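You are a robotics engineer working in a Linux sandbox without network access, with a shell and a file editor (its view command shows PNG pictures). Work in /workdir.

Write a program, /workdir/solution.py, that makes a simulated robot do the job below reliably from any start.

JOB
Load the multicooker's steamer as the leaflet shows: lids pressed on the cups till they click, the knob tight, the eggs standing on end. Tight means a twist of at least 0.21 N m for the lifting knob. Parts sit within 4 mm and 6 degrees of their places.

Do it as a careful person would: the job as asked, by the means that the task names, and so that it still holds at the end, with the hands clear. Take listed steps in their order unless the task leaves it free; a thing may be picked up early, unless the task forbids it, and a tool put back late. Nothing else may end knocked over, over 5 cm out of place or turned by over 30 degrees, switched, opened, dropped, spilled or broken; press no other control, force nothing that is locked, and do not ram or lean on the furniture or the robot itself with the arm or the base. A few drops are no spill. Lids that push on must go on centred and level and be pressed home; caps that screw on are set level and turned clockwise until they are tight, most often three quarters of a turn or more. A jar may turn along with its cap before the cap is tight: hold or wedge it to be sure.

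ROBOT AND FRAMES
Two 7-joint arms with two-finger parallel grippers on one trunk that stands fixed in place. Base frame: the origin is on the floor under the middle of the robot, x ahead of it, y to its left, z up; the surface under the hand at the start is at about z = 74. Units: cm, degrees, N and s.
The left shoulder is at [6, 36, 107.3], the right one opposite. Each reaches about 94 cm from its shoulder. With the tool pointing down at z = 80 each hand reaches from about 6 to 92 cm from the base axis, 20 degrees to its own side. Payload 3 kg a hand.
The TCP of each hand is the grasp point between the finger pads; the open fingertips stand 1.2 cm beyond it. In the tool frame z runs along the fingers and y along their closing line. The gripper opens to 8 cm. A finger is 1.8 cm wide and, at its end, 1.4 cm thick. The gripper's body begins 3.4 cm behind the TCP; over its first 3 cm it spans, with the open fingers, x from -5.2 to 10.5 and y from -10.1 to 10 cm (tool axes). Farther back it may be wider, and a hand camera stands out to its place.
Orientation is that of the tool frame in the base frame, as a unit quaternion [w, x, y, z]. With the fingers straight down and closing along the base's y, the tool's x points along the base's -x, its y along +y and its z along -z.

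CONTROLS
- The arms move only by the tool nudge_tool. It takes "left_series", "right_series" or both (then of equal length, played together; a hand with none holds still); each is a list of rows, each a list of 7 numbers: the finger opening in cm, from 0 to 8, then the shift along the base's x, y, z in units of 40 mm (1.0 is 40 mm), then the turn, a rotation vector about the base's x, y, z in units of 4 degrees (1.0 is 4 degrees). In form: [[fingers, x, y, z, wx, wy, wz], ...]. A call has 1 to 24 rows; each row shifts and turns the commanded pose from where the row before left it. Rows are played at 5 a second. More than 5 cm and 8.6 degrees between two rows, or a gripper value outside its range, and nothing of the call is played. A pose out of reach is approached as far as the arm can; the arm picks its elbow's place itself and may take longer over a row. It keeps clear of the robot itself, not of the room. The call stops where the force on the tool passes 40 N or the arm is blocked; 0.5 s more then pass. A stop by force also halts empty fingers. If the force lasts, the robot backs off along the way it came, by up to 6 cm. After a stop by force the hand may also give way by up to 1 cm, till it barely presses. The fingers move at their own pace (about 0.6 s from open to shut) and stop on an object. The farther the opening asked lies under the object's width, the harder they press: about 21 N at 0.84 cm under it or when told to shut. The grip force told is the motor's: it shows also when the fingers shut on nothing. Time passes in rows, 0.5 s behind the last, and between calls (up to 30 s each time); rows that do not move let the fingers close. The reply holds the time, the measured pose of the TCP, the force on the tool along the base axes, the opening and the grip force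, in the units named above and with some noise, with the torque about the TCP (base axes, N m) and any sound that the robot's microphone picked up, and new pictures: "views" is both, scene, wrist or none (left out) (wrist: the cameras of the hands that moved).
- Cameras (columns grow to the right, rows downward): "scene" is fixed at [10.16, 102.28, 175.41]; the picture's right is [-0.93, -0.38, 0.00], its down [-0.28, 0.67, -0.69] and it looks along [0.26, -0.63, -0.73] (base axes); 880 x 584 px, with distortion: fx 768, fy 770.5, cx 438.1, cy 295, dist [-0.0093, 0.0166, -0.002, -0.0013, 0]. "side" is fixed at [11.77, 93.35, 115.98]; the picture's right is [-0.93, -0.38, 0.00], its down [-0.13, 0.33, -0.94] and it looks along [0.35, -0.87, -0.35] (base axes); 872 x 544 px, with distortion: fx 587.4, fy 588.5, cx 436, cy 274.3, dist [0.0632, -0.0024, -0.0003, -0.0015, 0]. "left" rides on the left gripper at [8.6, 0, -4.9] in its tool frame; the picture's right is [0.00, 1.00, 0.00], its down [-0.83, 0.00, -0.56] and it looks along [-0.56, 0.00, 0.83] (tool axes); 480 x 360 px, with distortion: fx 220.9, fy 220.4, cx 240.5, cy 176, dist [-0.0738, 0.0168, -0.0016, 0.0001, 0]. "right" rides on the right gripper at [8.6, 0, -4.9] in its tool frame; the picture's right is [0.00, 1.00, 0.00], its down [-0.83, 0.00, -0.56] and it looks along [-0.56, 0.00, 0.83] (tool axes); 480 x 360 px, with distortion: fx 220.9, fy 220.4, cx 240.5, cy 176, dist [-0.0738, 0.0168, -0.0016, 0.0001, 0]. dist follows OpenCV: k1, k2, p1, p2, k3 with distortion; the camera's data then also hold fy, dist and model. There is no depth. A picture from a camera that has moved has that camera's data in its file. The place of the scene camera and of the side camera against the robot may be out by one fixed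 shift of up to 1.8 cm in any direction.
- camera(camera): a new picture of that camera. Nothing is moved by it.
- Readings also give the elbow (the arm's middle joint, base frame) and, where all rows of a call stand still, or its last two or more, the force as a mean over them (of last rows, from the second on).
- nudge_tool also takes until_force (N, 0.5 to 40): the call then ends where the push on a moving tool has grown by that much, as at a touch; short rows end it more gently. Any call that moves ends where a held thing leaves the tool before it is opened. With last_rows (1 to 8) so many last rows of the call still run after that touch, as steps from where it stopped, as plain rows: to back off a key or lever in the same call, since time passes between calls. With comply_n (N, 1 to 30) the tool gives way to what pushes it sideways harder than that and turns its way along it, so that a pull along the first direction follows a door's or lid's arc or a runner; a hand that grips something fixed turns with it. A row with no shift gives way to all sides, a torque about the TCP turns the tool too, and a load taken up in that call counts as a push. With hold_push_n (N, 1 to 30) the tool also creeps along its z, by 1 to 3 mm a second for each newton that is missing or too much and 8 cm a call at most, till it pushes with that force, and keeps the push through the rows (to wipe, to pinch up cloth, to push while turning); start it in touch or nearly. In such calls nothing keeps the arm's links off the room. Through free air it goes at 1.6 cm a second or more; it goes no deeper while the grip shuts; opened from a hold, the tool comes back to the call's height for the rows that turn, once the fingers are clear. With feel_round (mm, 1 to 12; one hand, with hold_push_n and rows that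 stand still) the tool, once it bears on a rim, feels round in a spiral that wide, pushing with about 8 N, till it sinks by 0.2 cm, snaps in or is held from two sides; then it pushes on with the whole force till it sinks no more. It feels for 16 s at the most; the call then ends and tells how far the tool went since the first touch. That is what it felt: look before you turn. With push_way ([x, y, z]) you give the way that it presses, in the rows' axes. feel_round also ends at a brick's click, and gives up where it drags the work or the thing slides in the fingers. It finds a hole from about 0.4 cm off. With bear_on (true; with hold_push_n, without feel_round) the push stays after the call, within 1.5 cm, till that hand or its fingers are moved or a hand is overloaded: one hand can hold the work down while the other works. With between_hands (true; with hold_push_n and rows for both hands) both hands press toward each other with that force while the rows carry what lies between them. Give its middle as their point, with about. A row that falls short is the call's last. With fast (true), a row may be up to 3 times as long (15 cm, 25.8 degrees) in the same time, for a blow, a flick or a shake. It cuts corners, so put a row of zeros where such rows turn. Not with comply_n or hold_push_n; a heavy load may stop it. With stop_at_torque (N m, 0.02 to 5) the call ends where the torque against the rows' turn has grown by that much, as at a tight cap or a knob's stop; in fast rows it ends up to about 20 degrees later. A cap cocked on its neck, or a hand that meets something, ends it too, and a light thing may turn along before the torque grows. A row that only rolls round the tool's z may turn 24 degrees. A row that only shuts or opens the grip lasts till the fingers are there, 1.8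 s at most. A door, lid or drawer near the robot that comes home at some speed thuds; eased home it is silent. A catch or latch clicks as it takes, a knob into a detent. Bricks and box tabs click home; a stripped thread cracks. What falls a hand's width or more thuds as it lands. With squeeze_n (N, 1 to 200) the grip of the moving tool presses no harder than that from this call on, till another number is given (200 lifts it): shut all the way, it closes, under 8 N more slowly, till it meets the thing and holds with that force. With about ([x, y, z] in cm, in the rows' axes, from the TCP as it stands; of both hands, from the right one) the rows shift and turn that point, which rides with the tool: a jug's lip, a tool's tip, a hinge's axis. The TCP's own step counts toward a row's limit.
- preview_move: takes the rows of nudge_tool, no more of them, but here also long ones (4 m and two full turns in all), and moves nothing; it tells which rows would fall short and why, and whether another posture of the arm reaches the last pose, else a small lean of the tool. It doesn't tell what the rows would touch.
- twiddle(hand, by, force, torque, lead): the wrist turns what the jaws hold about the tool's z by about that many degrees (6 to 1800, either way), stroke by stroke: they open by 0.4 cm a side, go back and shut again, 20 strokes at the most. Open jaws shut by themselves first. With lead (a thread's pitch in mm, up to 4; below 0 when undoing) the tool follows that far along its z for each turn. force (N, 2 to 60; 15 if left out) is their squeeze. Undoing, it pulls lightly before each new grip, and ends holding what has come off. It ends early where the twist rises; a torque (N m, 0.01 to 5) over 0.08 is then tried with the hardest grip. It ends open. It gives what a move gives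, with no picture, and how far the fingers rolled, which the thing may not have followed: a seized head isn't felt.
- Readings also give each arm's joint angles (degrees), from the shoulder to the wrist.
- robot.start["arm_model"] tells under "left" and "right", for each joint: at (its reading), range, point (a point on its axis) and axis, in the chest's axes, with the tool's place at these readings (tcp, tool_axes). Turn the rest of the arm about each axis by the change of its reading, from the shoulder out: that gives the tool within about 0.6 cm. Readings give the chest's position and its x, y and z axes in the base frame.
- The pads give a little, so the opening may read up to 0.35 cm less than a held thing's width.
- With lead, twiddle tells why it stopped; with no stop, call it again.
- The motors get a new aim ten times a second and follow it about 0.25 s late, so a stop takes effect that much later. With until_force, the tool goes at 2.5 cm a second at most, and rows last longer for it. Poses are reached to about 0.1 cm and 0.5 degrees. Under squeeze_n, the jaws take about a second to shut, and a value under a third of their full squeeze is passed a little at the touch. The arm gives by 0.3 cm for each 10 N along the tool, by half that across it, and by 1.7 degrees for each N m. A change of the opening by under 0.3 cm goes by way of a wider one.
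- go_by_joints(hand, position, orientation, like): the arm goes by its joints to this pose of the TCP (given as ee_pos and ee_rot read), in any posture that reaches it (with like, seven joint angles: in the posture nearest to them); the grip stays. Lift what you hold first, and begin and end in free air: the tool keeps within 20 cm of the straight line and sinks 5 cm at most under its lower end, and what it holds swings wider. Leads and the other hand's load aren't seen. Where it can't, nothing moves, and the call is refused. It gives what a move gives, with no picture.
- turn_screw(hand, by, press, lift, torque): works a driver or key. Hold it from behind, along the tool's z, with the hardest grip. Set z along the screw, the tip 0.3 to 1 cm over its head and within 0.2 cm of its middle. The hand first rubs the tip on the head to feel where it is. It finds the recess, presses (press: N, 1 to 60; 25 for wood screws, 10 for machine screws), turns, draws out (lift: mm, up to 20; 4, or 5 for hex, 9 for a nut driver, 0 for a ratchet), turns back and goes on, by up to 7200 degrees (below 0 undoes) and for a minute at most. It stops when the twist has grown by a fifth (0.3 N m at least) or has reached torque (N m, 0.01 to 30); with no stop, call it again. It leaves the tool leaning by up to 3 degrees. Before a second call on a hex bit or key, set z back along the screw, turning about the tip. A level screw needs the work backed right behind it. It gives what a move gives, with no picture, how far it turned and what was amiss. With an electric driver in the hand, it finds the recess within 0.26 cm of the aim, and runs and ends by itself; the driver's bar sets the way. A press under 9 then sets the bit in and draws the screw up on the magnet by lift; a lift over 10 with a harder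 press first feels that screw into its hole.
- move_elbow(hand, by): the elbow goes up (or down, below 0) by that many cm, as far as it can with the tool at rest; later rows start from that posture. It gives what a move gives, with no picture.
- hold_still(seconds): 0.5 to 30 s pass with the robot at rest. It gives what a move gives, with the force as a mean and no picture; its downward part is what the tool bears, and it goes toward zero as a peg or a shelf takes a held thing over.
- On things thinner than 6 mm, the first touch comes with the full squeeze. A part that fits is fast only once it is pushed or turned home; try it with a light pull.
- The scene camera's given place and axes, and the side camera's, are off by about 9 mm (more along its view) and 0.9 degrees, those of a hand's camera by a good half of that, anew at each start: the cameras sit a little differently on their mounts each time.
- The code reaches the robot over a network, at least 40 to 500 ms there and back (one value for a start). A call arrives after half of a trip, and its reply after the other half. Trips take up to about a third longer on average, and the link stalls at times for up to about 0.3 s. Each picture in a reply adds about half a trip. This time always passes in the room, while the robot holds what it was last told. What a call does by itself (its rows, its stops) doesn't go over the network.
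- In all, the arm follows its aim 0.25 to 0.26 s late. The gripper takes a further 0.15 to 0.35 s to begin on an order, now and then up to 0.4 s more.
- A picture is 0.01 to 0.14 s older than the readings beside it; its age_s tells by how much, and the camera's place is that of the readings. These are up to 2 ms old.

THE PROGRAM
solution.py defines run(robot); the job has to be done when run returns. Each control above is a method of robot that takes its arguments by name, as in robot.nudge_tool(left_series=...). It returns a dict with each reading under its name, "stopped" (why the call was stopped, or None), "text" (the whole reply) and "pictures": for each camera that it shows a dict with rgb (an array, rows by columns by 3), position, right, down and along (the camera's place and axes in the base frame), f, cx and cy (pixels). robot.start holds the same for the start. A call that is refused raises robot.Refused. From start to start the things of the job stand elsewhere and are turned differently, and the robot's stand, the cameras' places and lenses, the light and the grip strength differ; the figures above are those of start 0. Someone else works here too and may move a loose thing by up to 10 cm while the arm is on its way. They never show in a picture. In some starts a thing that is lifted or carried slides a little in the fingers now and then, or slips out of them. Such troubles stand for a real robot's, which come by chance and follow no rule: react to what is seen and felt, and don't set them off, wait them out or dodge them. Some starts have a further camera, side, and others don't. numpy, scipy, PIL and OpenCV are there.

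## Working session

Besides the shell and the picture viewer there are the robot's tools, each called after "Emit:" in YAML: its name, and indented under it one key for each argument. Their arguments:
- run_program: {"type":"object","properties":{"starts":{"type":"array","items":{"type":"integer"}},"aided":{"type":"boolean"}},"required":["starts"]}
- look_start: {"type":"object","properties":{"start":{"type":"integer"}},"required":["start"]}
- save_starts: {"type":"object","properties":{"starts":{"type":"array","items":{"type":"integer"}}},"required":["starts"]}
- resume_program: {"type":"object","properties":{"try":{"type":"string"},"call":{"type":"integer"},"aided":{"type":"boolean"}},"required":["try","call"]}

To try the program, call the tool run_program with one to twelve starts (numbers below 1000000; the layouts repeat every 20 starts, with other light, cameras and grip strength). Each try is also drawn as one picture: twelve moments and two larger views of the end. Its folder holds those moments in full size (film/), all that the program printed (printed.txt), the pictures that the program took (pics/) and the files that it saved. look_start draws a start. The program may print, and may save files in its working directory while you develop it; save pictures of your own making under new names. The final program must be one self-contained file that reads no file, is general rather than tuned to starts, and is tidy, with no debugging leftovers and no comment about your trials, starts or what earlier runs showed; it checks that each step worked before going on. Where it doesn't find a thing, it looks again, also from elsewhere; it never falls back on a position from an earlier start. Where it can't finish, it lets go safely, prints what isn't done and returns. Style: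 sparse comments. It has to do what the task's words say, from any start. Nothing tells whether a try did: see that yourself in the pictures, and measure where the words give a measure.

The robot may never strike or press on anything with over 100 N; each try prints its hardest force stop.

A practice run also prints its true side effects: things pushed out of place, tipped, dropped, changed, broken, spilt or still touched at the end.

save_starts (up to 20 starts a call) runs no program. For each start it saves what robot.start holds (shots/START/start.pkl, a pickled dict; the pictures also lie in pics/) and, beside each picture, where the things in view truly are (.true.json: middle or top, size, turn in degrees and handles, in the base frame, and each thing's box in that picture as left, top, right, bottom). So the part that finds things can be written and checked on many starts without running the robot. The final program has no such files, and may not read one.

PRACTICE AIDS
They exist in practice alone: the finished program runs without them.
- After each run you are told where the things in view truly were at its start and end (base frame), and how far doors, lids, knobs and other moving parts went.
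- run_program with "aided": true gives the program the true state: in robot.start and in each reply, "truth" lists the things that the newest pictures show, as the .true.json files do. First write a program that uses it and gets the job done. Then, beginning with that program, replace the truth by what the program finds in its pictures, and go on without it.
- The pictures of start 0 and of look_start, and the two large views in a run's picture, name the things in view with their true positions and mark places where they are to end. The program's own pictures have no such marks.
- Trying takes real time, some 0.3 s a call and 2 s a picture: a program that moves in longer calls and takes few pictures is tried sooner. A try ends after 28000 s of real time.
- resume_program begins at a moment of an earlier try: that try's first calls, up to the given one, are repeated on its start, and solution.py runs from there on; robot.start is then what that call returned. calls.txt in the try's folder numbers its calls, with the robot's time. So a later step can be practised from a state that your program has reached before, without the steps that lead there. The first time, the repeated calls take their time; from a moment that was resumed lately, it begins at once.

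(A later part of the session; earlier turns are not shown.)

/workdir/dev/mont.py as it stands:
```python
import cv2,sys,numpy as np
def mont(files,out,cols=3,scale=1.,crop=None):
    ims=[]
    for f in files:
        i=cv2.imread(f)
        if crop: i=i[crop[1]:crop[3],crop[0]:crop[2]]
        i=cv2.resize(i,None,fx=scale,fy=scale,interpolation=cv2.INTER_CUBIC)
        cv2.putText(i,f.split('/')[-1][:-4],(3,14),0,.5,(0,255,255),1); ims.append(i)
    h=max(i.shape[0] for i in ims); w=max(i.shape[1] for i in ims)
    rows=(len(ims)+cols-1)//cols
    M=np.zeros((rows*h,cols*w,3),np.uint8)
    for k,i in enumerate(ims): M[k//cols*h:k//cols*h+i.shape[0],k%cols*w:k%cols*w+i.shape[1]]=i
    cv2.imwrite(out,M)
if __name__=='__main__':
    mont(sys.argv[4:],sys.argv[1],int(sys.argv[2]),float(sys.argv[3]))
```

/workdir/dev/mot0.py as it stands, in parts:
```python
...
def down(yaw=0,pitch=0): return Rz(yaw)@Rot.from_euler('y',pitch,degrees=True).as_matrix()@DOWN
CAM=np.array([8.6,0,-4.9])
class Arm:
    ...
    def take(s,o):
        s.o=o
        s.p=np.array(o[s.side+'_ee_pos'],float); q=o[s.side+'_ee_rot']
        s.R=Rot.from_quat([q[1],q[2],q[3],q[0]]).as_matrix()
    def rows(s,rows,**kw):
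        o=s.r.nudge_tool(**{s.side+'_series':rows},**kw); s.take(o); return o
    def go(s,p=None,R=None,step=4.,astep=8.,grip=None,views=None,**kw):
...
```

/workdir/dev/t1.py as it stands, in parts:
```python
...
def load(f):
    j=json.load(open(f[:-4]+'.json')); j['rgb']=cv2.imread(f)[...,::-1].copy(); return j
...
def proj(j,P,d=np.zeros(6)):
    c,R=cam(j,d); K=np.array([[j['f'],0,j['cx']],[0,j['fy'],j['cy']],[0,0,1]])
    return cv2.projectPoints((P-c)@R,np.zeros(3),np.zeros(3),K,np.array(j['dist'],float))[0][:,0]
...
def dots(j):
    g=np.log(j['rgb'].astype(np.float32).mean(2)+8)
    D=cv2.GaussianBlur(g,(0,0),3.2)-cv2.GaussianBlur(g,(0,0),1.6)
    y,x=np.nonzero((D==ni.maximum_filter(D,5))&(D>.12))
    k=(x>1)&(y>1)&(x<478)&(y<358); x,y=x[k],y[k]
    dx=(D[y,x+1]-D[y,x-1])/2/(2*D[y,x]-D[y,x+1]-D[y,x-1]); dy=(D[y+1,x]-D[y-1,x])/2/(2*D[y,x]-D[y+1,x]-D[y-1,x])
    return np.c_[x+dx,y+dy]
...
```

```bash
cd /workdir; head -60 runs/004_start0/printed.txt | cut -c1-190; ls runs/004_start0; python3 - <<'E'
import pickle,cv2,numpy as np
log=pickle.load(open('runs/004_start0/log.pkl','rb'))
import os; os.makedirs('data/a',exist_ok=True)
for i,(t,h,o) in enumerate(log):
    cv2.imwrite(f'data/a/{i:02d}{t}.png',o['pictures'][h]['rgb'][...,::-1])
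E
python3 dev/mont.py view/a.png 3 1.35 data/a/{09,10,11,13,14,15,22,25,26}*.png
```

```text
left err [-0.01 -0.03 -0.01] [0.11 0.11 0.  ] 1.1
hold [49.99, 14.98, 100.02] [0.0, 0.0, 1.0, 0.0]
hold [49.99, 14.98, 100.02] [0.0, 0.0, 1.0, 0.0]
zero [49.99, 14.98, 100.02] [0.0, 0.0, 1.0, 0.0] 5.5
zero [49.99, 14.98, 100.02] [0.0, 0.0, 1.0, 0.0] 6.5
step 0.05 [49.99, 14.98, 100.02] [0.0, 0.0, 1.0, 0.0] [-0.3, 1.2, 0.5]
step 0.05 [50.11, 15.01, 100.01] [0.0, 0.0, 1.0, 0.0] [0.0, 0.2, -0.2]
step 0.05 [50.1, 15.01, 100.01] [0.0, 0.0, 1.0, 0.0] [-0.2, -1.0, 0.0]
step 0.05 [50.18, 15.07, 100.01] [0.0, 0.0, 1.0, 0.0] [0.4, -0.1, 0.5]
step -0.05 [50.17, 15.07, 100.0] [0.0, 0.0, 1.0, 0.0] [0.6, -0.5, -1.3]
step -0.05 [50.17, 15.07, 100.0] [0.0, 0.0, 1.0, 0.0] [-0.1, 0.3, -0.5]
step -0.05 [50.08, 14.99, 100.01] [0.0, 0.0, 1.0, 0.0] [0.5, -1.1, -0.1]
step -0.05 [50.09, 15.0, 100.01] [0.0, 0.0, 1.0, 0.0] [-0.2, 0.3, 0.0]
step 0.2 [50.18, 15.07, 100.03] [0.0, 0.0, 1.0, 0.0] [-0.2, -0.4, -0.3]
step -0.2 [50.04, 14.99, 100.0] [0.0, 0.0, 1.0, 0.0] [0.5, -0.7, -0.2]
left err [ 0.05 -0.01  0.01] [0. 0. 0.] 16.9
left err [-0.11  0.05  0.01] [0. 0. 0.] 17.9
left err [-0.06 -0.03  0.  ] [0. 0. 0.] 18.8
left err [ 0.03 -0.01  0.01] [0. 0. 0.] 19.7
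left err [ 0.05 -0.01  0.07] [-0.3   0.06  0.21] 21.5
base [54.14  4.06 90.11] [ 8.61  -0.031 -4.872] [-5.634e-01  3.000e-04  8.262e-01] [21.3, 34.7, 8.7, 93.2, 11.0, 82.6, 25.4]
left err [-0.02 -0.01 -0.03] [0.23 0.11 0.11] 24.5
base [45.98  3.96 90.26] [ 8.57  -0.054 -4.87 ] [-5.630e-01 -2.000e-04  8.265e-01] [30.5, 9.3, 8.1, 134.8, -2.0, 35.9, 39.9]
left err [-0.03 -0.01 -0.02] [ 0.14 -0.21 -0.1 ] 27.9
base [47.88  7.27 90.25] [ 8.614 -0.021 -4.872] [-5.628e-01 -6.000e-04  8.266e-01] [22.0, 8.8, 12.2, 135.6, -2.7, 35.9, -23.4]
left err [ 0.12 -0.01  0.01] [-0.19  0.02  0.14] 30.5
base [51.23  1.69 87.59] [ 8.565 -0.028 -4.86 ] [-5.632e-01 -2.000e-04  8.264e-01] [30.7, 31.3, 10.3, 102.2, -14.3, 71.6, -12.0]
left err [-0.07  0.02  0.11] [0.   0.04 0.54] 33.9
base [50.45  5.26 90.82] [ 8.560e+00 -4.000e-03 -4.851e+00] [-0.5618  0.0016  0.8272] [18.8, 13.8, 18.0, 127.5, -21.1, 42.5, -67.9]
left err [-0.04 -0.06 -0.04] [ 0.27 -0.04 -0.25] 38.1
base [46.39  5.88 96.16] [ 8.58  -0.029 -4.842] [-0.563  -0.      0.8265] [22.5, 5.9, 14.0, 126.8, -0.1, 57.3, 6.6]
left err [ 0.07  0.01 -0.01] [-0.07 -0.25 -0.07] 42.1
base [50.82  5.14 88.81] [ 8.612e+00 -1.000e-03 -4.854e+00] [-5.617e-01 -6.000e-04  8.273e-01] [21.5, 17.4, 8.9, 125.0, 24.7, 44.4, 61.3]
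left err [0.08 0.07 0.01] [0.41 0.08 0.16] 45.3
base [49.85  0.24 90.23] [ 8.631e+00  4.000e-03 -4.873e+00] [-5.614e-01 -7.000e-04  8.275e-01] [71.0, 19.5, -32.1, 123.5, 16.1, 40.6, 117.8]
left err [ 0.06 -0.03  0.01] [ 0.02  0.04 -0.11] 49.7
base [40.14  3.95 89.35] [ 8.608 -0.013 -4.885] [-5.621e-01  1.000e-04  8.270e-01] [76.6, 3.1, -34.6, 149.6, -42.5, 17.3, 82.1]
left err [-0.   -0.01 -0.01] [ 0.14 -0.08  0.08] 53.1
post [54.13  4.04 88.61] [ 8.614e+00  6.000e-03 -4.845e+00] [-5.634e-01 -1.000e-04  8.262e-01] [43.9, 37.5, -18.9, 92.6, 25.5, 84.9, 15.5]
left err [-0.01 -0.12  0.06] [0.11 0.34 0.  ] 56.4
left err [0.07 0.03 0.09] [-0.1   0.06 -0.1 ] 59.6
baseside [49.87  8.58 87.08] [ 8.612e+00 -2.000e-03 -4.844e+00] [-5.627e-01 -2.000e-04  8.268e-01] [66.8, 16.8, -37.9, 136.0, 72.7, 37.2, -121.0]
left err [-0.14  0.05 -0.07] [-0.22  0.06  0.27] 63.2
left err [ 0.12 -0.06 -0.02] [ 0.41 -0.27 -0.23] 65.1
rack [56.4  33.52 82.36] [ 8.601e+00 -2.000e-03 -4.859e+00] [-5.641e-01 -8.000e-04  8.257e-01] [33.7, 36.5, -33.6, 110.9, 20.9, 70.7, -12.5]
left err [-0.04  0.02  0.13] [-0.14  0.21  0.1 ] 68.7
rack [51.69 34.97 85.08] [ 8.584 -0.035 -4.901] [-5.616e-01  7.000e-04  8.273e-01] [32.9, 10.8, -29.7, 145.6, 12.1, 25.5, -67.2]
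left err [ 0.07 -0.06  0.04] [0.  0.2 0. ] 72.4
sleeve [58.58 47.   85.22] [ 8.574 -0.024 -4.853] [-5.626e-01 -5.000e-04  8.267e-01] [24.3, 39.4, -38.9, 104.1, 17.1, 74.8, -23.3]
left err [-0.07 -0.05  0.02] [ 0.26  0.05 -0.04] 75.6
sleeve [52.9  46.08 87.04] [ 8.609e+00 -6.000e-03 -4.860e+00] [-0.5623 -0.0016  0.827 ] [44.1, 14.5, -52.5, 143.8, 23.8, 24.5, 1.4]
left err [ 0.03 -0.05 -0.05] [-0.11  0.11  0.11] 78.6
left err [0.04 0.02 0.13] [-0.14 -0.13 -0.08] 80.4
cup [41.31 30.2  82.55] [ 8.593 -0.028 -4.852] [-5.629e-01 -1.000e-04  8.265e-01] [61.4, 20.7, -51.1, 142.0, 23.3, 58.2, -10.3]
left err [-0.1  -0.01 -0.11] [ 0.11 -0.34  0.11] 83.6
right err [ 0.04 -0.06 -0.  ] [ 0.22  0.17 -0.07] 86.7
base [54.1   3.93 90.08] [ 8.515 -0.06  -4.911] [-5.639e-01 -3.000e-04  8.259e-01] [20.6, 43.3, 18.0, 81.0, 7.3, 84.9, 34.5]
right err [ 0.01 -0.04  0.09] [-0.23  0.    0.11] 89.9
base [46.03  3.96 90.33] [ 8.53  -0.047 -4.843] [-5.630e-01  3.000e-04  8.265e-01] [29.7, 17.1, 15.3, 123.7, -6.6, 40.0, 49.6]
right err [-0.09  0.13 -0.1 ] [-0.04 -0.16 -0.26] 93.4
calls.txt
film
film.png
log.pkl
pics
printed.txt
solution.py
```

View /workdir/view/a.png

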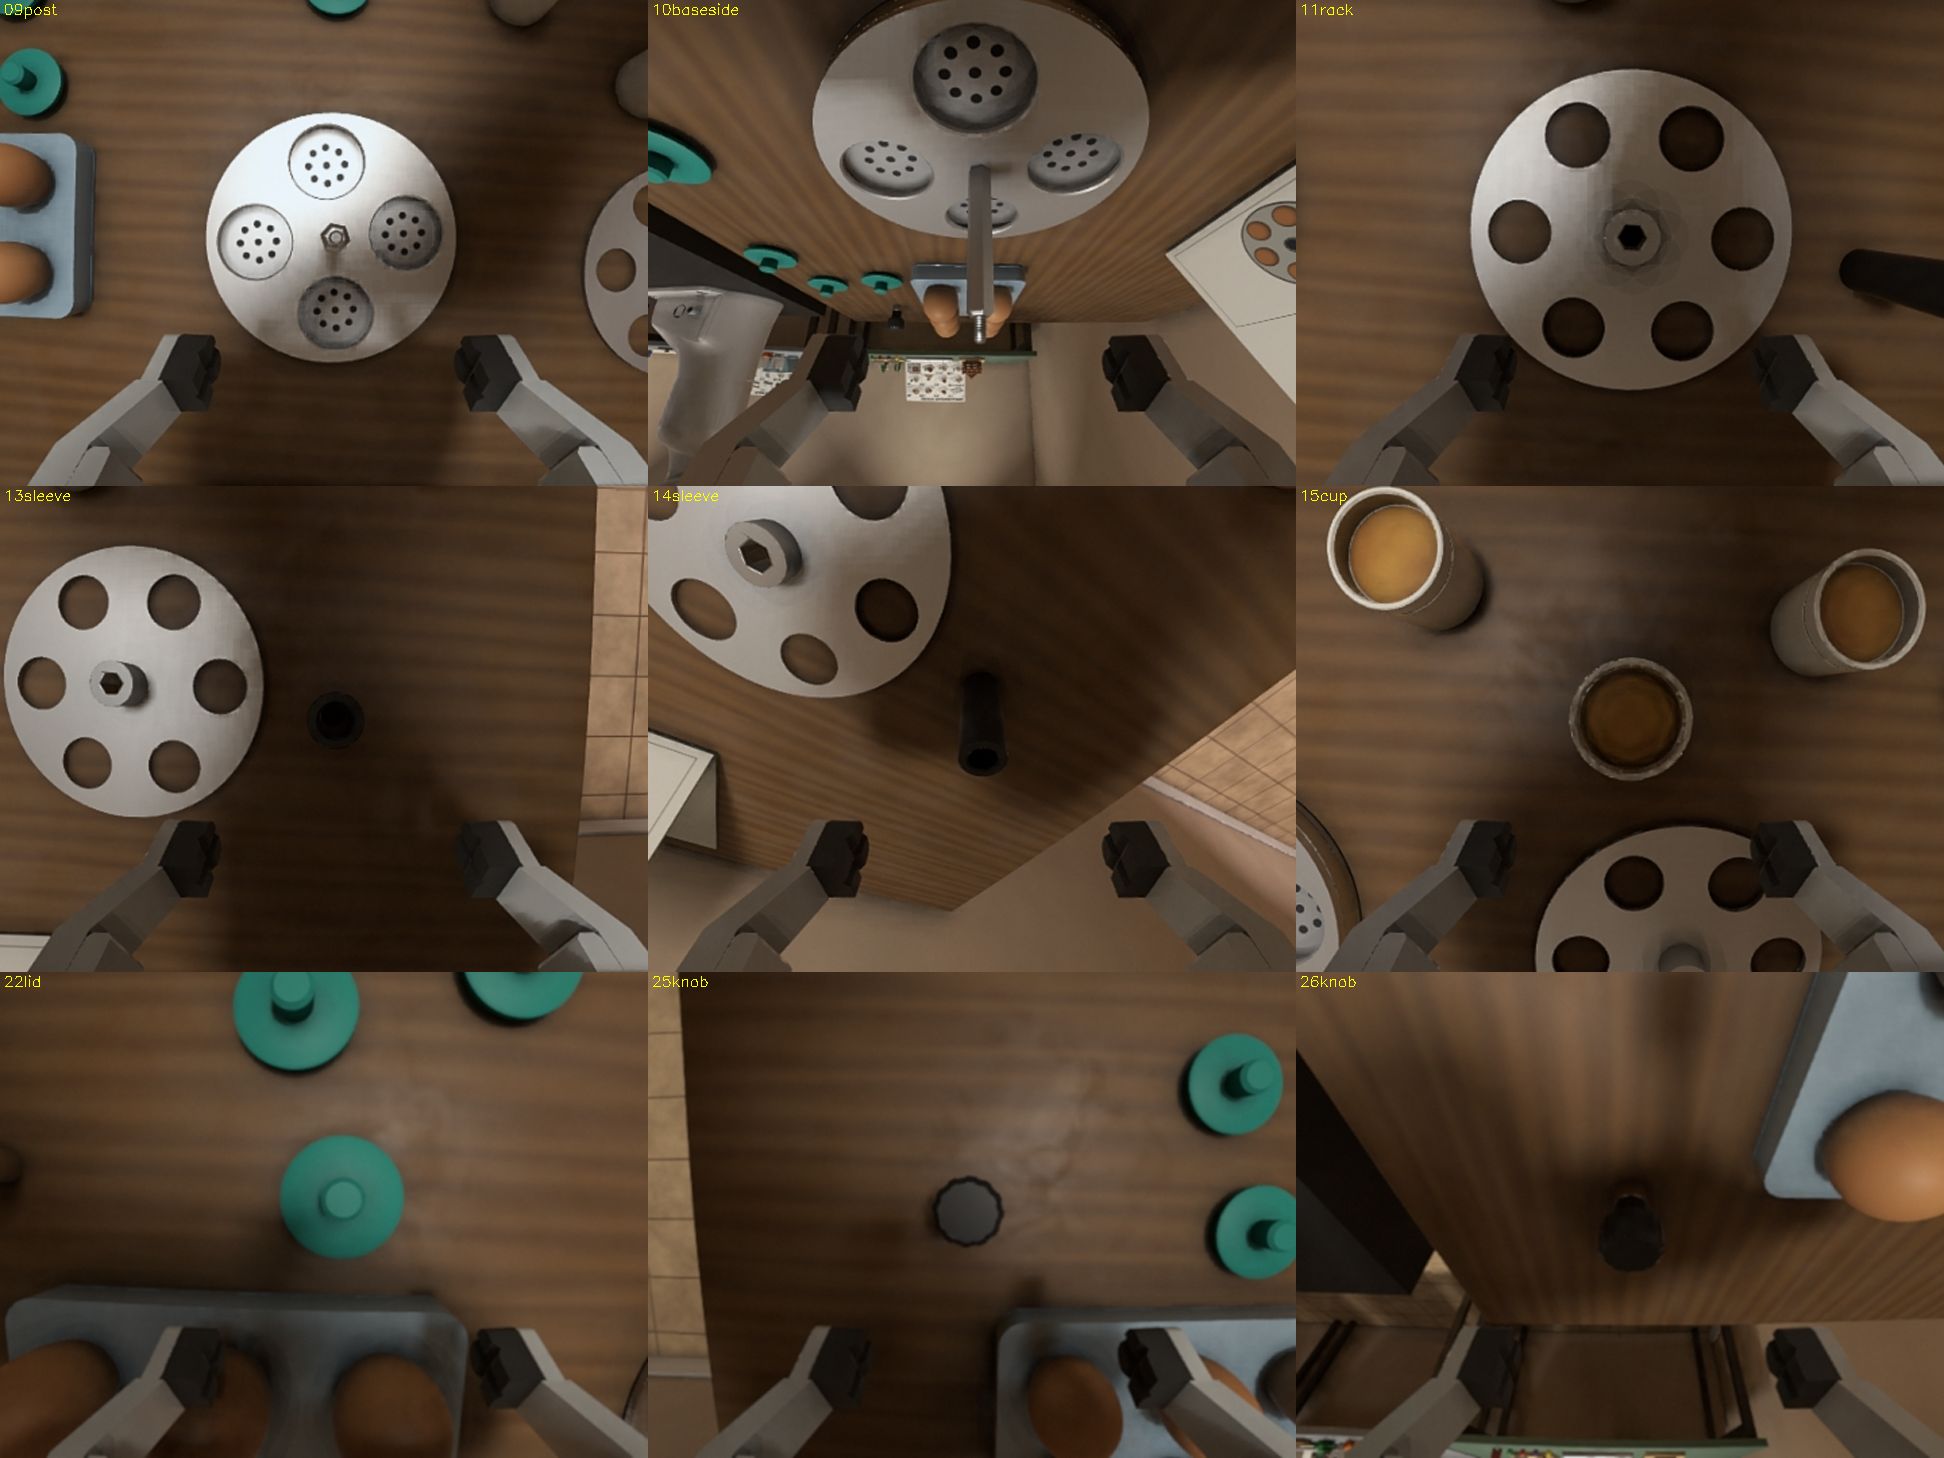

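```bash
cd /workdir; cat > dev/t2.py <<'E'
import sys; sys.path.insert(0,'dev')
import io,contextlib
with contextlib.redirect_stdout(io.StringIO()):
    from t1 import *
log=pickle.load(open(sys.argv[1] if len(sys.argv)>1 else 'runs/004_start0/log.pkl','rb'))
def model(x,y,z,yaw,rs,rr):
    P=[]
    for k in range(4):
        a=np.radians(yaw+45+90*k); c=np.array([x+rs*np.cos(a),y+rs*np.sin(a),z]); P.append(c)
        for m in range(8):
            b=np.radians(yaw+45*m); P.append(c+[rr*np.cos(b),rr*np.sin(b),0])
    return np.array(P)
for side in('left','right'):
  for mode in('cam','tcp'):
    V=[]
    for t,h,o in log:
        if h==side and t in('base','post','baseside'):
            j=dict(o['pictures'][h])
            if mode=='tcp':
                R=Rot.from_matrix(np.array([j['right'],j['down'],j['along']]).T).as_matrix()
                Rt=R@np.array([[0,-.8263,-.5632],[1,0,0],[0,-.5632,.8263]]).T
                j['position']=np.array(o[h+'_ee_pos'])+Rt@[8.6,0,-4.86]
            V.append((j,dots(j)))
    x=np.r_[np.zeros(6),49.8,4,75.2,-41,5.47,1.37]
    sh=[np.zeros(2)]*len(V)
    for it,tol in enumerate((3,2,1.5,1)):
        M=[]
        for j,D in V:
            U=proj(j,model(*x[6:]),x[:6])
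            best=None
            for s in (D[:,None]-U[None]).reshape(-1,2):
                if np.linalg.norm(s)>(12 if it<2 else 1.5): continue
                d=np.linalg.norm(U[:,None]+s-D[None],axis=2); n=(d.min(1)<tol).sum()
                if best is None or n>best[0]: best=(n,d)
            d=best[1]; k=np.nonzero(d.min(1)<tol)[0]; M.append((k,D[d.argmin(1)[k]]))
        f=lambda x:np.concatenate([(proj(j,model(*x[6:])[k],x[:6])-u).ravel() for (j,D),(k,u) in zip(V,M)])
        r=least_squares(f,x,loss='soft_l1',f_scale=.3); x=r.x
    print(side,mode,np.round(x[:3],3),np.round(np.degrees(x[3:6]),2),np.round(x[6:],3),'rms',np.sqrt((r.fun**2).mean()))
    for (j,D),(k,u) in zip(V,M):
        e=proj(j,model(*x[6:])[k],x[:6])-u; print('   ',len(k),np.round(e.mean(0),2),np.round(e.std(0),2))
    if mode=='cam': np.save(f'data/a/{side}.npy',x)
E
python3 dev/t2.py
```

```text
left cam [-0.459  0.09   0.23 ] [ 0.13  0.13 -0.2 ] [ 49.814   4.022  74.392 -41.399   5.588   1.401] rms 0.16538224630548806
    36 [-0.02 -0.03] [0.05 0.06]
    31 [ 0.15 -0.21] [0.1  0.08]
    36 [0.16 0.11] [0.09 0.09]
    36 [ 0.   -0.22] [0.07 0.05]
    36 [-0.07  0.18] [0.08 0.06]
    36 [ 0.08 -0.01] [0.07 0.1 ]
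    36 [-0.06  0.13] [0.07 0.07]
    32 [ 0.04 -0.09] [0.17 0.08]
    29 [-0.14 -0.03] [0.13 0.16]
    36 [-0.11  0.08] [0.04 0.05]
    27 [0.1  0.01] [0.42 0.18]
left tcp [-0.462  0.083  0.106] [ 0.11  0.12 -0.26] [ 49.82    4.046  74.391 -41.341   5.619   1.409] rms 0.1565142247508653
    36 [-0.08  0.02] [0.07 0.07]
    31 [-0.1   0.17] [0.1  0.08]
    36 [ 0.08 -0.07] [0.1  0.07]
    36 [-0.09 -0.08] [0.07 0.07]
    36 [-0.08  0.15] [0.08 0.06]
    36 [ 0.09 -0.02] [0.06 0.1 ]
    36 [-0.01  0.09] [0.06 0.07]
    32 [ 0.05 -0.21] [0.17 0.09]
    29 [-0.06  0.02] [0.13 0.15]
    36 [ 0.17 -0.04] [0.04 0.05]
    27 [ 0.14 -0.04] [0.41 0.18]
right cam [-0.605 -0.447  0.674] [-0.34 -0.67 -0.12] [ 49.913   3.99   74.348 -41.254   5.614   1.407] rms 0.0879628929551652
    36 [0.   0.01] [0.05 0.05]
    30 [-0.    0.08] [0.1  0.12]
    36 [-0.01 -0.02] [0.07 0.13]
    36 [-0.01 -0.01] [0.05 0.06]
    36 [0.03 0.02] [0.1  0.06]
    36 [-0.01 -0.05] [0.06 0.1 ]
right tcp [-0.575 -0.483  0.678] [-0.43 -0.74 -0.02] [ 49.819   4.047  74.395 -41.36    5.606   1.405] rms 0.11900037918895404
    36 [-0.    0.09] [0.05 0.05]
    30 [ 0.1  -0.03] [0.1  0.12]
    36 [-0.06  0.18] [0.08 0.13]
    36 [ 0.01 -0.06] [0.06 0.06]
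    36 [ 0.07 -0.06] [0.11 0.06]
    36 [-0.1  -0.08] [0.07 0.1 ]
```

```bash
cd /workdir; cat > dev/meas.py <<'E'
import numpy as np, cv2, pickle
from scipy.spatial.transform import Rotation as Rot
from scipy.optimize import least_squares
from scipy import ndimage as ni
MR=Rot.from_matrix(np.array([[0,-.8263,-.5632],[1,0,0],[0,-.5632,.8263]])).as_matrix(); MP=np.array([8.6,0,-4.86])
CAL={'left':np.r_[-0.462,0.083,0.106,np.radians([0.11,0.12,-0.26])],'right':np.r_[-0.575,-0.483,0.678,np.radians([-0.43,-0.74,-0.02])]}
class V:
    def __init__(s,o,h,cal=None):
        j=o['pictures'][h]; s.j=j; s.rgb=j['rgb']; d=CAL[h] if cal is None else cal
        R=Rot.from_matrix(np.array([j['right'],j['down'],j['along']]).T).as_matrix()
        s.Rt=R@MR.T; s.p=np.array(o[h+'_ee_pos']); s.gap=o[h+'_finger_gap']
        s.c=s.p+s.Rt@MP+R@d[:3]; s.R=R@Rot.from_rotvec(d[3:]).as_matrix()
        s.K=np.array([[j['f'],0,j['cx']],[0,j['fy'],j['cy']],[0,0,1]]); s.D=np.array(j['dist'],float)
    def proj(s,P):
        P=np.asarray(P,float); sh=P.shape[:-1]
        return cv2.projectPoints((P.reshape(-1,3)-s.c)@s.R,np.zeros(3),np.zeros(3),s.K,s.D)[0].reshape(sh+(2,))
    def plane(s,o,ex,ey,w,h,res):
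        a,b=np.meshgrid(np.arange(-w,w,res),np.arange(-h,h,res))
        U=s.proj(np.array(o)+a[...,None]*np.array(ex)+b[...,None]*np.array(ey)).astype(np.float32)
        return cv2.remap(s.rgb,U[...,0],U[...,1],cv2.INTER_CUBIC)
    def side(s,o,w,h,res,gam=.6):
        d=np.array(o)-s.c; d[2]=0; d/=np.linalg.norm(d)
        im=s.plane(o,[d[1],-d[0],0],[0,0,-1],w,h,res); return grid(im,w,h,res,gam,o[2])
    def top(s,o,w,res,gam=.6):
        return grid(s.plane(o,[1,0,0],[0,-1,0],w,w,res),w,w,res,gam,0)
def grid(im,w,h,res,gam,z0):
    im=(255*(im/255.)**gam).astype(np.uint8)[...,::-1].copy()
    for k in np.arange(-np.floor(w),w):
        for m in np.arange(np.ceil(z0-h),z0+h):
            cv2.drawMarker(im,(int(round((k+w)/res)),int(round((z0+h-m)/res))),(0,0,255),0,5)
            if k==-np.floor(w): cv2.putText(im,'%d'%m,(0,int((z0+h-m)/res)),0,.4,(0,255,255))
    return im
def ring(x,y,z,r,a0=0,a1=360,n=60):
    a=np.radians(np.linspace(a0,a1,n,endpoint=False)); N=np.c_[np.cos(a),np.sin(a),0*a]
    return np.array([x,y,z])+r*N,N
def fit(views,model,x,ranges=(4,3,2,1.5,1.5),show=None):
    x=np.array(x,float)
    for rg in ranges:
        M=[]
        for v in views:
            P,N=model(x,v); U=v.proj(P); n=v.proj(P+.02*N)-U
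            T=v.proj(P+.02*np.cross([0,0,1],N))-U; m=np.c_[T[:,1],-T[:,0]]; n=m*np.sign((m*n).sum(1))[:,None]
            n/=np.linalg.norm(n,axis=1)[:,None]+1e-9
            t=np.arange(-rg-1,rg+1.01,.25); Q=(U[:,None]+t[None,:,None]*n[:,None]).astype(np.float32)
            I=cv2.remap(np.sqrt(v.rgb.astype(np.float32)+4),Q[...,0],Q[...,1],cv2.INTER_CUBIC)
            G=np.linalg.norm(ni.gaussian_filter1d(I,2.5,axis=1,order=1),axis=2)[:,4:-4]; t=t[4:-4]
            k=G.argmax(1); ok=(k>0)&(k<len(t)-1)&(U[:,0]>3)&(U[:,0]<476)&(U[:,1]>3)&(U[:,1]<356)
            M.append((U+t[k][:,None]*n,n,ok*np.minimum(1,G.max(1)/.1)))
        f=lambda x:np.concatenate([((v.proj(model(x,v)[0])-E)*n).sum(1)*w for v,(E,n,w) in zip(views,M)])
        r=least_squares(f,x,loss='cauchy',f_scale=.4); x=r.x
    print(np.round(x,3),'med',np.round(np.median(np.abs(r.fun)),2),[int((w>0).sum()) for E,n,w in M])
    return x
E
cat > dev/t3.py <<'E'
import sys; sys.path.insert(0,'dev')
from meas import *
log=pickle.load(open('runs/004_start0/log.pkl','rb')); A=[V(o,h) for t,h,o in log]
B=[A[i] for i in (0,1,2,3,4,5,6,7,8,9)]
print('base rim'); fit(B,lambda x,v:ring(*x),[49.82,4.05,75.4,9.1])
for k in range(4):
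    a=np.radians(3.65+90*k); fit(B,lambda x,v:ring(*x),[49.82+5.6*np.cos(a),4.05+5.6*np.sin(a),75.4,2.75])
print('rack'); R=[A[i] for i in(11,12,13)]
x=fit(R,lambda x,v:ring(*x),[52.5,33.6,74.3,9])
for k in range(6):
    a=np.radians(-91+60*k); y=fit(R,lambda x,v:ring(*x),[52.5+6.2*np.cos(a),33.6+6.2*np.sin(a),74.3,1.75]); print('  ',np.linalg.norm(y[:2]-x[:2]),np.degrees(np.arctan2(*(y-x)[1::-1])))
fit(R+[A[14]],lambda x,v:ring(*x),[52.5,33.6,76,1.4])
print('sleeve'); fit([A[13],A[14],A[11]],lambda x,v:ring(*x),[54.5,47,80.8,1.25]); fit([A[13],A[14]],lambda x,v:ring(*x),[54.5,47,80.8,.8])
print('cup'); 
for c in((37.2,30.2),(32.2,40.8),(29.7,19.4)):
    for r in(2.65,2.35): fit([A[15]],lambda x,v:ring(x[0],x[1],78.2,x[2]),[*c,r],(2,2,1.5))
    fit([A[15]],lambda x,v:ring(*c,x[0],x[1]),[77.2,2.3],(3,2,1.5))
print('lid'); Ld=[A[i] for i in(22,23,25,16)]
fit(Ld,lambda x,v:ring(*x),[38,-20,74.9,2.75],(6,4,3,2,1.5)); fit(Ld,lambda x,v:ring(*x),[38,-20,76.3,.8],(6,4,3,2,1.5))
print('knob'); fit([A[25],A[23]],lambda x,v:ring(*x),[35.8,-36.8,78.5,1.5],(6,4,3,2,1.5))
ims=[A[10].side([49.82,4.05,81],3,6,.02),A[26].side([35.8,-36.8,77],3,6,.02,.45),A[14].side([54.5,47,78],3,6,.02,.45),A[3].side([49.82,4.05,81],3,6,.02)]
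ims2=[A[9].top([49.82,4.05,84],1.5,.01),A[0].top([49.82,4.05,84],1.5,.01),A[11].top([52.5,33.6,76],1.5,.01),A[13].top([54.5,47,80.8],1.5,.01,.4)]
cv2.imwrite('view/a.png',np.vstack([np.hstack(ims),np.hstack(ims2)]))
E
python3 dev/t3.py
```

```text
base rim
[49.824  4.048 75.586  9.24 ] med 0.0 [60, 60, 60, 60, 60, 60, 60, 60, 59, 60]
[55.442  4.401 75.415  2.736] med 0.26 [58, 56, 60, 51, 58, 55, 60, 60, 52, 56]
[49.447  9.607 75.418  2.734] med 0.43 [47, 59, 60, 42, 53, 60, 59, 50, 58, 59]
[44.236  3.68  75.505  2.828] med 0.25 [46, 45, 53, 59, 59, 56, 51, 60, 54, 48]
[50.119 -1.577 75.456  2.765] med 0.48 [55, 60, 42, 50, 55, 60, 58, 50, 57, 57]
rack
[52.543 33.591 74.387  9.034] med 0.24 [60, 60, 58]
[52.366 27.37  74.384  1.778] med 0.25 [60, 60, 60]
   6.223110038370051 -91.62826697124692
[57.815 30.343 74.408  1.772] med 0.25 [60, 60, 60]
   6.192554848951669 -31.63097787275881
[57.973 36.551 74.418  1.774] med 0.25 [60, 60, 60]
   6.185300415986171 28.593570390496453
[52.677 39.799 74.412  1.772] med 0.25 [60, 60, 60]
   6.209569214332023 88.75580597820618
[47.228 36.83  74.383  1.768] med 0.25 [60, 60, 60]
   6.22351302212596 148.63813813119572
[47.068 30.615 74.365  1.771] med 0.24 [60, 60, 60]
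   6.230878727717077 -151.47783477566864
[52.512 33.58  76.019  1.403] med 0.24 [58, 56, 58, 60]
sleeve
[54.469 47.022 80.746  1.251] med 0.01 [58, 56, 0]
[54.468 47.023 80.847  0.847] med 0.05 [54, 43]
cup
[37.141 30.2    2.653] med 0.24 [60]
[37.131 30.2    2.359] med 0.04 [53]
[76.915  2.389] med 0.44 [57]
[32.17  40.76   2.649] med 0.19 [59]
[32.186 40.73   2.352] med 0.02 [60]
[77.445  2.258] med 0.22 [43]
[29.74  19.471  2.639] med 0.02 [53]
[29.76  19.501  2.344] med 0.04 [60]
[77.457  2.305] med 0.23 [45]
lid
[ 37.292 -20.471  74.786   2.764] med 0.24 [60, 60, 45, 60]
[ 37.296 -20.451  75.872   0.737] med 0.04 [60, 39, 42, 44]
knob
[ 35.774 -37.161  78.402   1.576] med 0.04 [37, 32]
```

View /workdir/view/a.png

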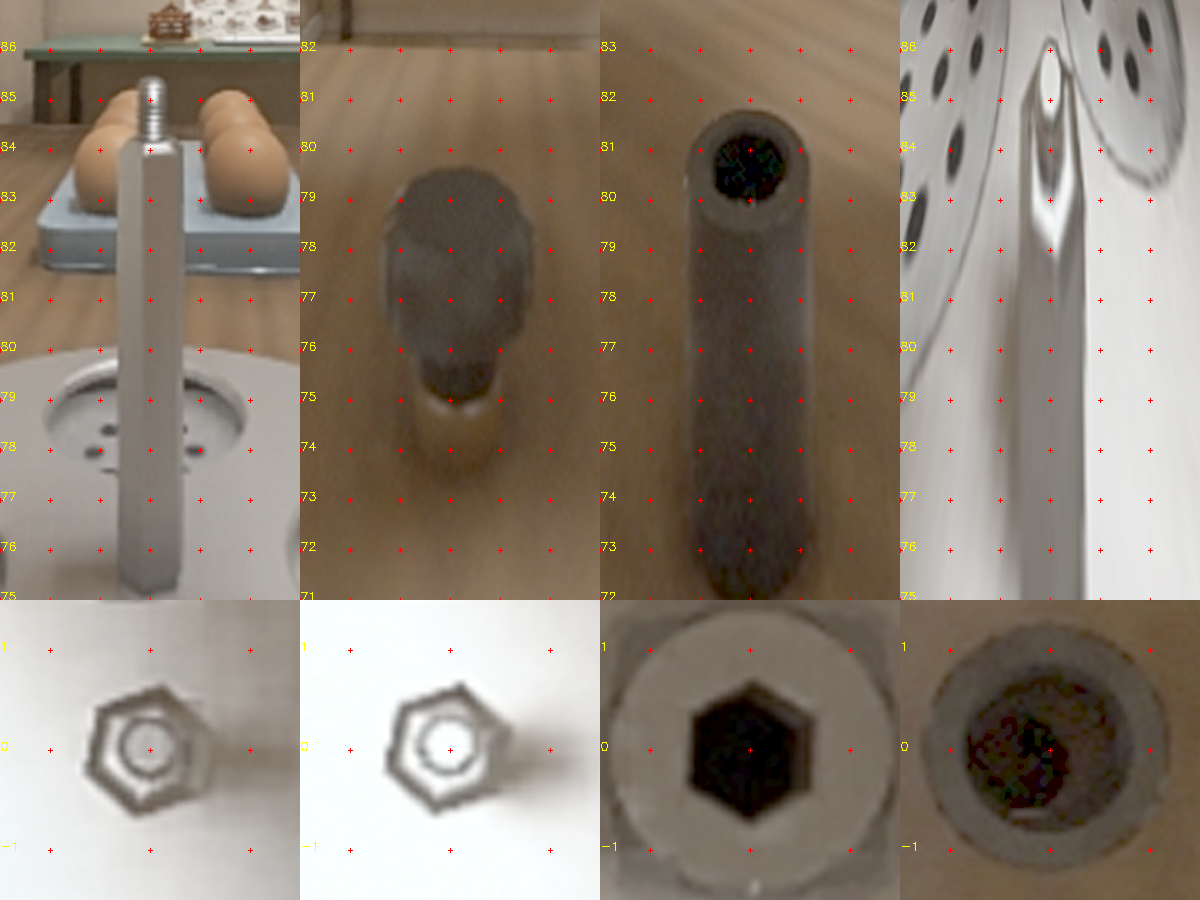

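```bash
cd /workdir
cat dev/mot0.py > solution.py; cat >> solution.py <<'E'
def run(robot):
    L=Arm(robot,'left'); R=Arm(robot,'right'); log=[]
    def shot(tag):
        o=robot.nudge_tool(left_series=[[L.grip,0,0,0,0,0,0]],right_series=[[R.grip,0,0,0,0,0,0]],views='wrist'); L.take(o); R.take(o); log.append((tag,'both',o))
        print(tag,o['left_finger_gap'],o['left_grasp_force'],o['left_force'],o['right_finger_gap'],o['right_grasp_force'],o['right_force'])
    def aim(A,target,dist,yaw,pitch):
        Rr=down(yaw,pitch); al=Rr@np.array([-.563,0,.826])
        A.go(np.array(target)-al*dist-Rr@CAM,Rr)
    def pick(A,p,yaw,g,sq):
        A.go([*p[:2],92],down(yaw),grip=g); A.go([*p[:2],p[2]+4],down(yaw)); shot('above'); A.go(p,down(yaw),step=1,until_force=8); shot('at')
        A.grip=0; o=A.rows([[0,0,0,0,0,0,0]]*3,squeeze_n=sq); print(o['text']); shot('shut')
        A.go([*p[:2],95],down(yaw))
    def put(A,p,yaw,g):
        A.go([*p[:2],95],down(yaw)); A.go([*p[:2],p[2]+1],down(yaw)); A.go([*p[:2],p[2]-.3],down(yaw),step=.3,until_force=3); A.grip=g; A.rows([[g,0,0,0,0,0,0]]); A.go([*p[:2],95],down(yaw))
    L.go([48,35,105],down(-90,-45))
    P=[48,-10,100]
    for name,p,g,sq in(('knob',[35.77,-37.16,77.5],6,20),('lid',[37.29,-20.46,76.2],4,20),('egg',[45.6,-18.7,77.6],6.5,10)):
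        pick(R,p,0,g,sq); R.go(P,down(0))
        aim(L,[48,-10,99],24,-90,-50); shot(name)
        if name=='knob':
            R.go(P,down(90)); shot(name); R.go(P,down(45)); shot(name)
        R.go([48,-10,106],down(0)); shot(name)
        R.go(P,down(0)); put(R,p,0,g)
    pickle.dump(log,open('log.pkl','wb'))
E
```

```text
(no output)
```

Emit:
run_program:
  starts: [0]
  aided: true

```text
start 0: the program ran to its end; ended at 105 s after 62 calls; force stops 0; side effects: none; picture: runs/005_start0/film.png
truly, at the start (base frame, cm): steamer base middle [49.8, 4.0, 79.7], turned -41.0 degrees; pudding cup middle [29.7, 19.4, 76.1], turned 39.0 degrees; pudding cup middle [35.5, 52.2, 76.1], turned -6.0 degrees; pudding cup middle [32.2, 40.8, 76.1], turned 28.0 degrees; pudding cup middle [37.2, 30.2, 76.1], turned -125.0 degrees; spacer sleeve middle [54.5, 47.0, 77.4], turned 78.0 degrees; egg rack middle [52.5, 33.6, 75.0], turned -91.0 degrees; brown egg middle [45.6, -18.7, 77.5], turned -91.0 degrees; brown egg middle [45.5, -25.5, 77.5], turned -91.0 degrees; brown egg middle [45.4, -32.3, 77.5], turned -91.0 degrees; brown egg middle [52.4, -18.8, 77.5], turned -91.0 degrees; brown egg middle [52.3, -25.6, 77.5], turned -91.0 degrees; brown egg middle [52.2, -32.4, 77.5], turned -91.0 degrees; cup lid middle [26.5, -12.5, 75.1], turned -19.0 degrees; cup lid middle [28.9, -22.5, 75.1], turned -120.0 degrees; cup lid middle [29.5, 4.5, 75.1], turned 147.0 degrees
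truly, at the end (base frame, cm): steamer base middle [49.8, 4.0, 79.7], turned -41.0 degrees; pudding cup middle [29.7, 19.4, 76.1], turned 39.0 degrees; pudding cup middle [35.5, 52.2, 76.1], turned -6.0 degrees; pudding cup middle [32.2, 40.8, 76.1], turned 28.0 degrees; pudding cup middle [37.2, 30.2, 76.1], turned -125.0 degrees; spacer sleeve middle [54.5, 47.0, 77.4], turned 78.0 degrees; egg rack middle [52.5, 33.6, 75.0], turned -91.0 degrees; brown egg middle [45.6, -18.8, 77.5], turned -91.0 degrees; brown egg middle [45.5, -25.6, 77.5], turned -90.0 degrees; brown egg middle [45.4, -32.4, 77.5], turned -91.0 degrees; brown egg middle [52.4, -18.8, 77.5], turned -91.0 degrees; brown egg middle [52.3, -25.6, 77.5], turned -91.0 degrees; brown egg middle [52.2, -32.4, 77.5], turned -91.0 degrees; cup lid middle [26.5, -12.5, 75.1], turned -19.0 degrees; cup lid middle [28.9, -22.5, 75.1], turned -120.0 degrees; cup lid middle [29.5, 4.5, 75.1], turned 147.0 degrees
] 66.0
right err [-0.04 -0.11 -0.09] [0.11 0.   0.23] 67.5
right err [ 0.02  0.1  -0.02] [ 0.    0.34 -0.23] 69.7
stopped stopped in row 5 (right hand): the force on the tool changed by as much as was asked; the commanded pose now lies on the row's line, as far along as the tool got
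right err [0.   0.07 0.42] [ 0.23 -0.23 -0.23] 71.5
right err [-0.09  0.01  0.03] [-0.34  0.23  0.23] 75.3
right err [ 0.03 -0.01 -0.01] [ 0.   -0.34  0.23] 76.6
right err [ 0.    0.1  -0.01] [ 0.11  0.   -0.23] 78.2
above 8.02 0.2 [0.1, -0.1, 0.1] 6.47 0.1 [-0.1, -1.5, -0.3]
stopped stopped in row 5 (right hand): the force on the tool changed by as much as was asked; the commanded pose now lies on the row's line, as far along as the tool got
right err [0.   0.04 0.59] [ 0.34  0.11 -0.34] 82.0
at 8.02 0.1 [0.2, 0.2, -0.8] 6.4 0.1 [-0.3, 1.1, 0.4]
clock: 85.9
left_ee_pos: [48.01, 4.57, 104.83]
left_ee_rot: [0.298, 0.641, 0.642, -0.297]
left_force: [0.0, -0.1, 0.4]
left_mean force: [0.05, 0.05, 0.07]
left_moment: [0.01, -0.01, -0.01]
left_finger_gap: 8.02
left_grasp_force: 0.0
left_joint angles: [48.4, -8.5, -20.0, 139.2, 67.2, 43.6, -111.3]
left_elbow: [10.18, 35.59, 139.81]
right_ee_pos: [45.67, -18.77, 78.12]
right_ee_rot: [-0.001, -0.002, 1.0, -0.001]
right_force: [0.3, -0.4, -0.1]
right_mean force: [-0.04, 0.51, 0.38]
right_moment: [-0.01, 0.0, -0.02]
right_finger_gap: 4.32
right_grasp_force: 10.2
right_joint angles: [-23.0, 26.2, 37.7, 144.8, -49.2, 21.0, 58.8]
right_elbow: [26.52, -39.16, 132.96]
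right joints allow a turn about the tool's z of: [140.0, -280.0]
chest position: [0.0, 0.0, 107.31]
chest axes: [[1.0, 0.0, 0.0], [0.0, 1.0, 0.0], [0.0, 0.0, 1.0]]
shut 8.02 0.0 [-0.4, -0.2, -0.4] 4.32 10.4 [0.6, -0.2, 0.3]
right err [ 0.   -0.14  0.14] [0.   0.11 0.34] 89.1
right err [-0.11  0.01 -0.04] [-0.23  0.   -0.11] 90.5
left err [ 0.   -0.01 -0.01] [-0.24  0.04 -0.11] 91.5
egg 8.02 0.0 [0.1, 0.6, -0.3] 4.32 10.3 [-0.7, 0.3, -1.1]
right err [-0.07  0.01 -0.02] [-0.11  0.   -0.11] 93.8
egg 8.02 0.1 [-0.9, 0.1, -0.3] 4.32 10.1 [0.0, -0.7, -0.9]
right err [ 0.17  0.18 -0.1 ] [0.46 0.   0.  ] 96.2
right err [-0.1  -0.08  0.01] [-0.23 -0.23  0.  ] 97.6
right err [-0.02  0.11  0.08] [0.11 0.23 0.11] 99.6
stopped stopped in row 4 (right hand): the force on the tool changed by as much as was asked; the commanded pose now lies on the row's line, as far along as the tool got
right err [ 0.09 -0.04  0.94] [0.11 0.23 0.11] 101.1
right err [ 0.06  0.06 -0.03] [-0.34  0.    0.11] 104.5
```

```bash
cd /workdir; grep -E "^(above|at|shut|knob|lid|egg|stopped)|right_ee_pos|mean" runs/005_start0/printed.txt | cut -c1-120; cat > dev/t3.py <<'E'
import sys; sys.path.insert(0,'dev')
from meas import *
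log=pickle.load(open('runs/005_start0/log.pkl','rb'))
print([(i,t) for i,(t,h,o) in enumerate(log)])
S=lambda i,w,h,res,dz=0:V(log[i][2],'left').side(np.array(log[i][2]['right_ee_pos'])+[0,0,dz],w,h,res)
top=np.hstack([S(3,14,12,.05,6),S(4,14,12,.05,6),S(5,14,12,.05,6)])
mid=np.hstack([S(i,3.5,4,.025) for i in(3,4,10,11,15,16)])
bot=np.hstack([cv2.resize(log[i][2]['pictures']['right']['rgb'][...,::-1],(560,420)) for i in(3,10,13)])
cv2.imwrite('view/a.png',np.vstack([top[:480,:1680],mid[:,:1680],bot]))
E
python3 dev/t3.py
```

```text
above 8.02 0.0 [-0.7, 0.8, 0.3] 6.0 0.1 [-0.9, 0.4, 0.5]
at 8.02 0.0 [-0.8, 0.1, 0.7] 6.0 0.1 [0.3, 0.6, -0.1]
left_mean force: [-0.23, -0.14, -0.03]
right_ee_pos: [35.78, -37.12, 77.57]
right_mean force: [-0.35, 0.04, 0.14]
shut 8.02 0.0 [0.1, -0.1, -0.3] 3.09 20.8 [-0.3, -0.3, 0.1]
knob 8.02 0.0 [0.5, 0.3, -0.5] 3.09 21.0 [0.0, -0.4, 0.1]
knob 8.02 0.1 [-0.5, 0.2, 0.6] 3.09 20.4 [-0.1, 0.1, -0.1]
knob 8.02 0.0 [-0.7, 0.7, -0.6] 3.09 21.5 [-0.3, -0.3, -0.1]
knob 8.02 0.0 [-0.3, 0.0, -0.9] 3.09 21.0 [-0.5, 0.6, -0.2]
stopped stopped in row 4 (right hand): the force on the tool changed by as much as was asked; the commanded pose now lie
above 8.02 0.1 [-0.3, -0.9, -0.2] 4.04 0.1 [-0.1, -0.1, 0.0]
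at 8.02 0.0 [0.0, 0.3, -0.3] 4.04 0.0 [0.2, 0.2, -0.7]
left_mean force: [0.05, -0.02, -0.08]
right_ee_pos: [37.29, -20.49, 76.31]
right_mean force: [-0.17, -0.26, 0.44]
shut 8.02 0.1 [-0.5, 0.8, -0.6] 1.63 21.0 [-0.5, 0.8, 1.4]
lid 8.02 0.0 [0.3, 0.0, -0.1] 1.63 20.7 [-0.7, -0.4, -0.7]
lid 8.02 0.1 [0.0, -1.2, 0.3] 1.63 21.2 [-0.3, 0.2, -0.1]
stopped stopped in row 5 (right hand): the force on the tool changed by as much as was asked; the commanded pose now lie
above 8.02 0.2 [0.1, -0.1, 0.1] 6.47 0.1 [-0.1, -1.5, -0.3]
stopped stopped in row 5 (right hand): the force on the tool changed by as much as was asked; the commanded pose now lie
at 8.02 0.1 [0.2, 0.2, -0.8] 6.4 0.1 [-0.3, 1.1, 0.4]
left_mean force: [0.05, 0.05, 0.07]
right_ee_pos: [45.67, -18.77, 78.12]
right_mean force: [-0.04, 0.51, 0.38]
shut 8.02 0.0 [-0.4, -0.2, -0.4] 4.32 10.4 [0.6, -0.2, 0.3]
egg 8.02 0.0 [0.1, 0.6, -0.3] 4.32 10.3 [-0.7, 0.3, -1.1]
egg 8.02 0.1 [-0.9, 0.1, -0.3] 4.32 10.1 [0.0, -0.7, -0.9]
stopped stopped in row 4 (right hand): the force on the tool changed by as much as was asked; the commanded pose now lie
[(0, 'above'), (1, 'at'), (2, 'shut'), (3, 'knob'), (4, 'knob'), (5, 'knob'), (6, 'knob'), (7, 'above'), (8, 'at'), (9, 'shut'), (10, 'lid'), (11, 'lid'), (12, 'above'), (13, 'at'), (14, 'shut'), (15, 'egg'), (16, 'egg')]
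```

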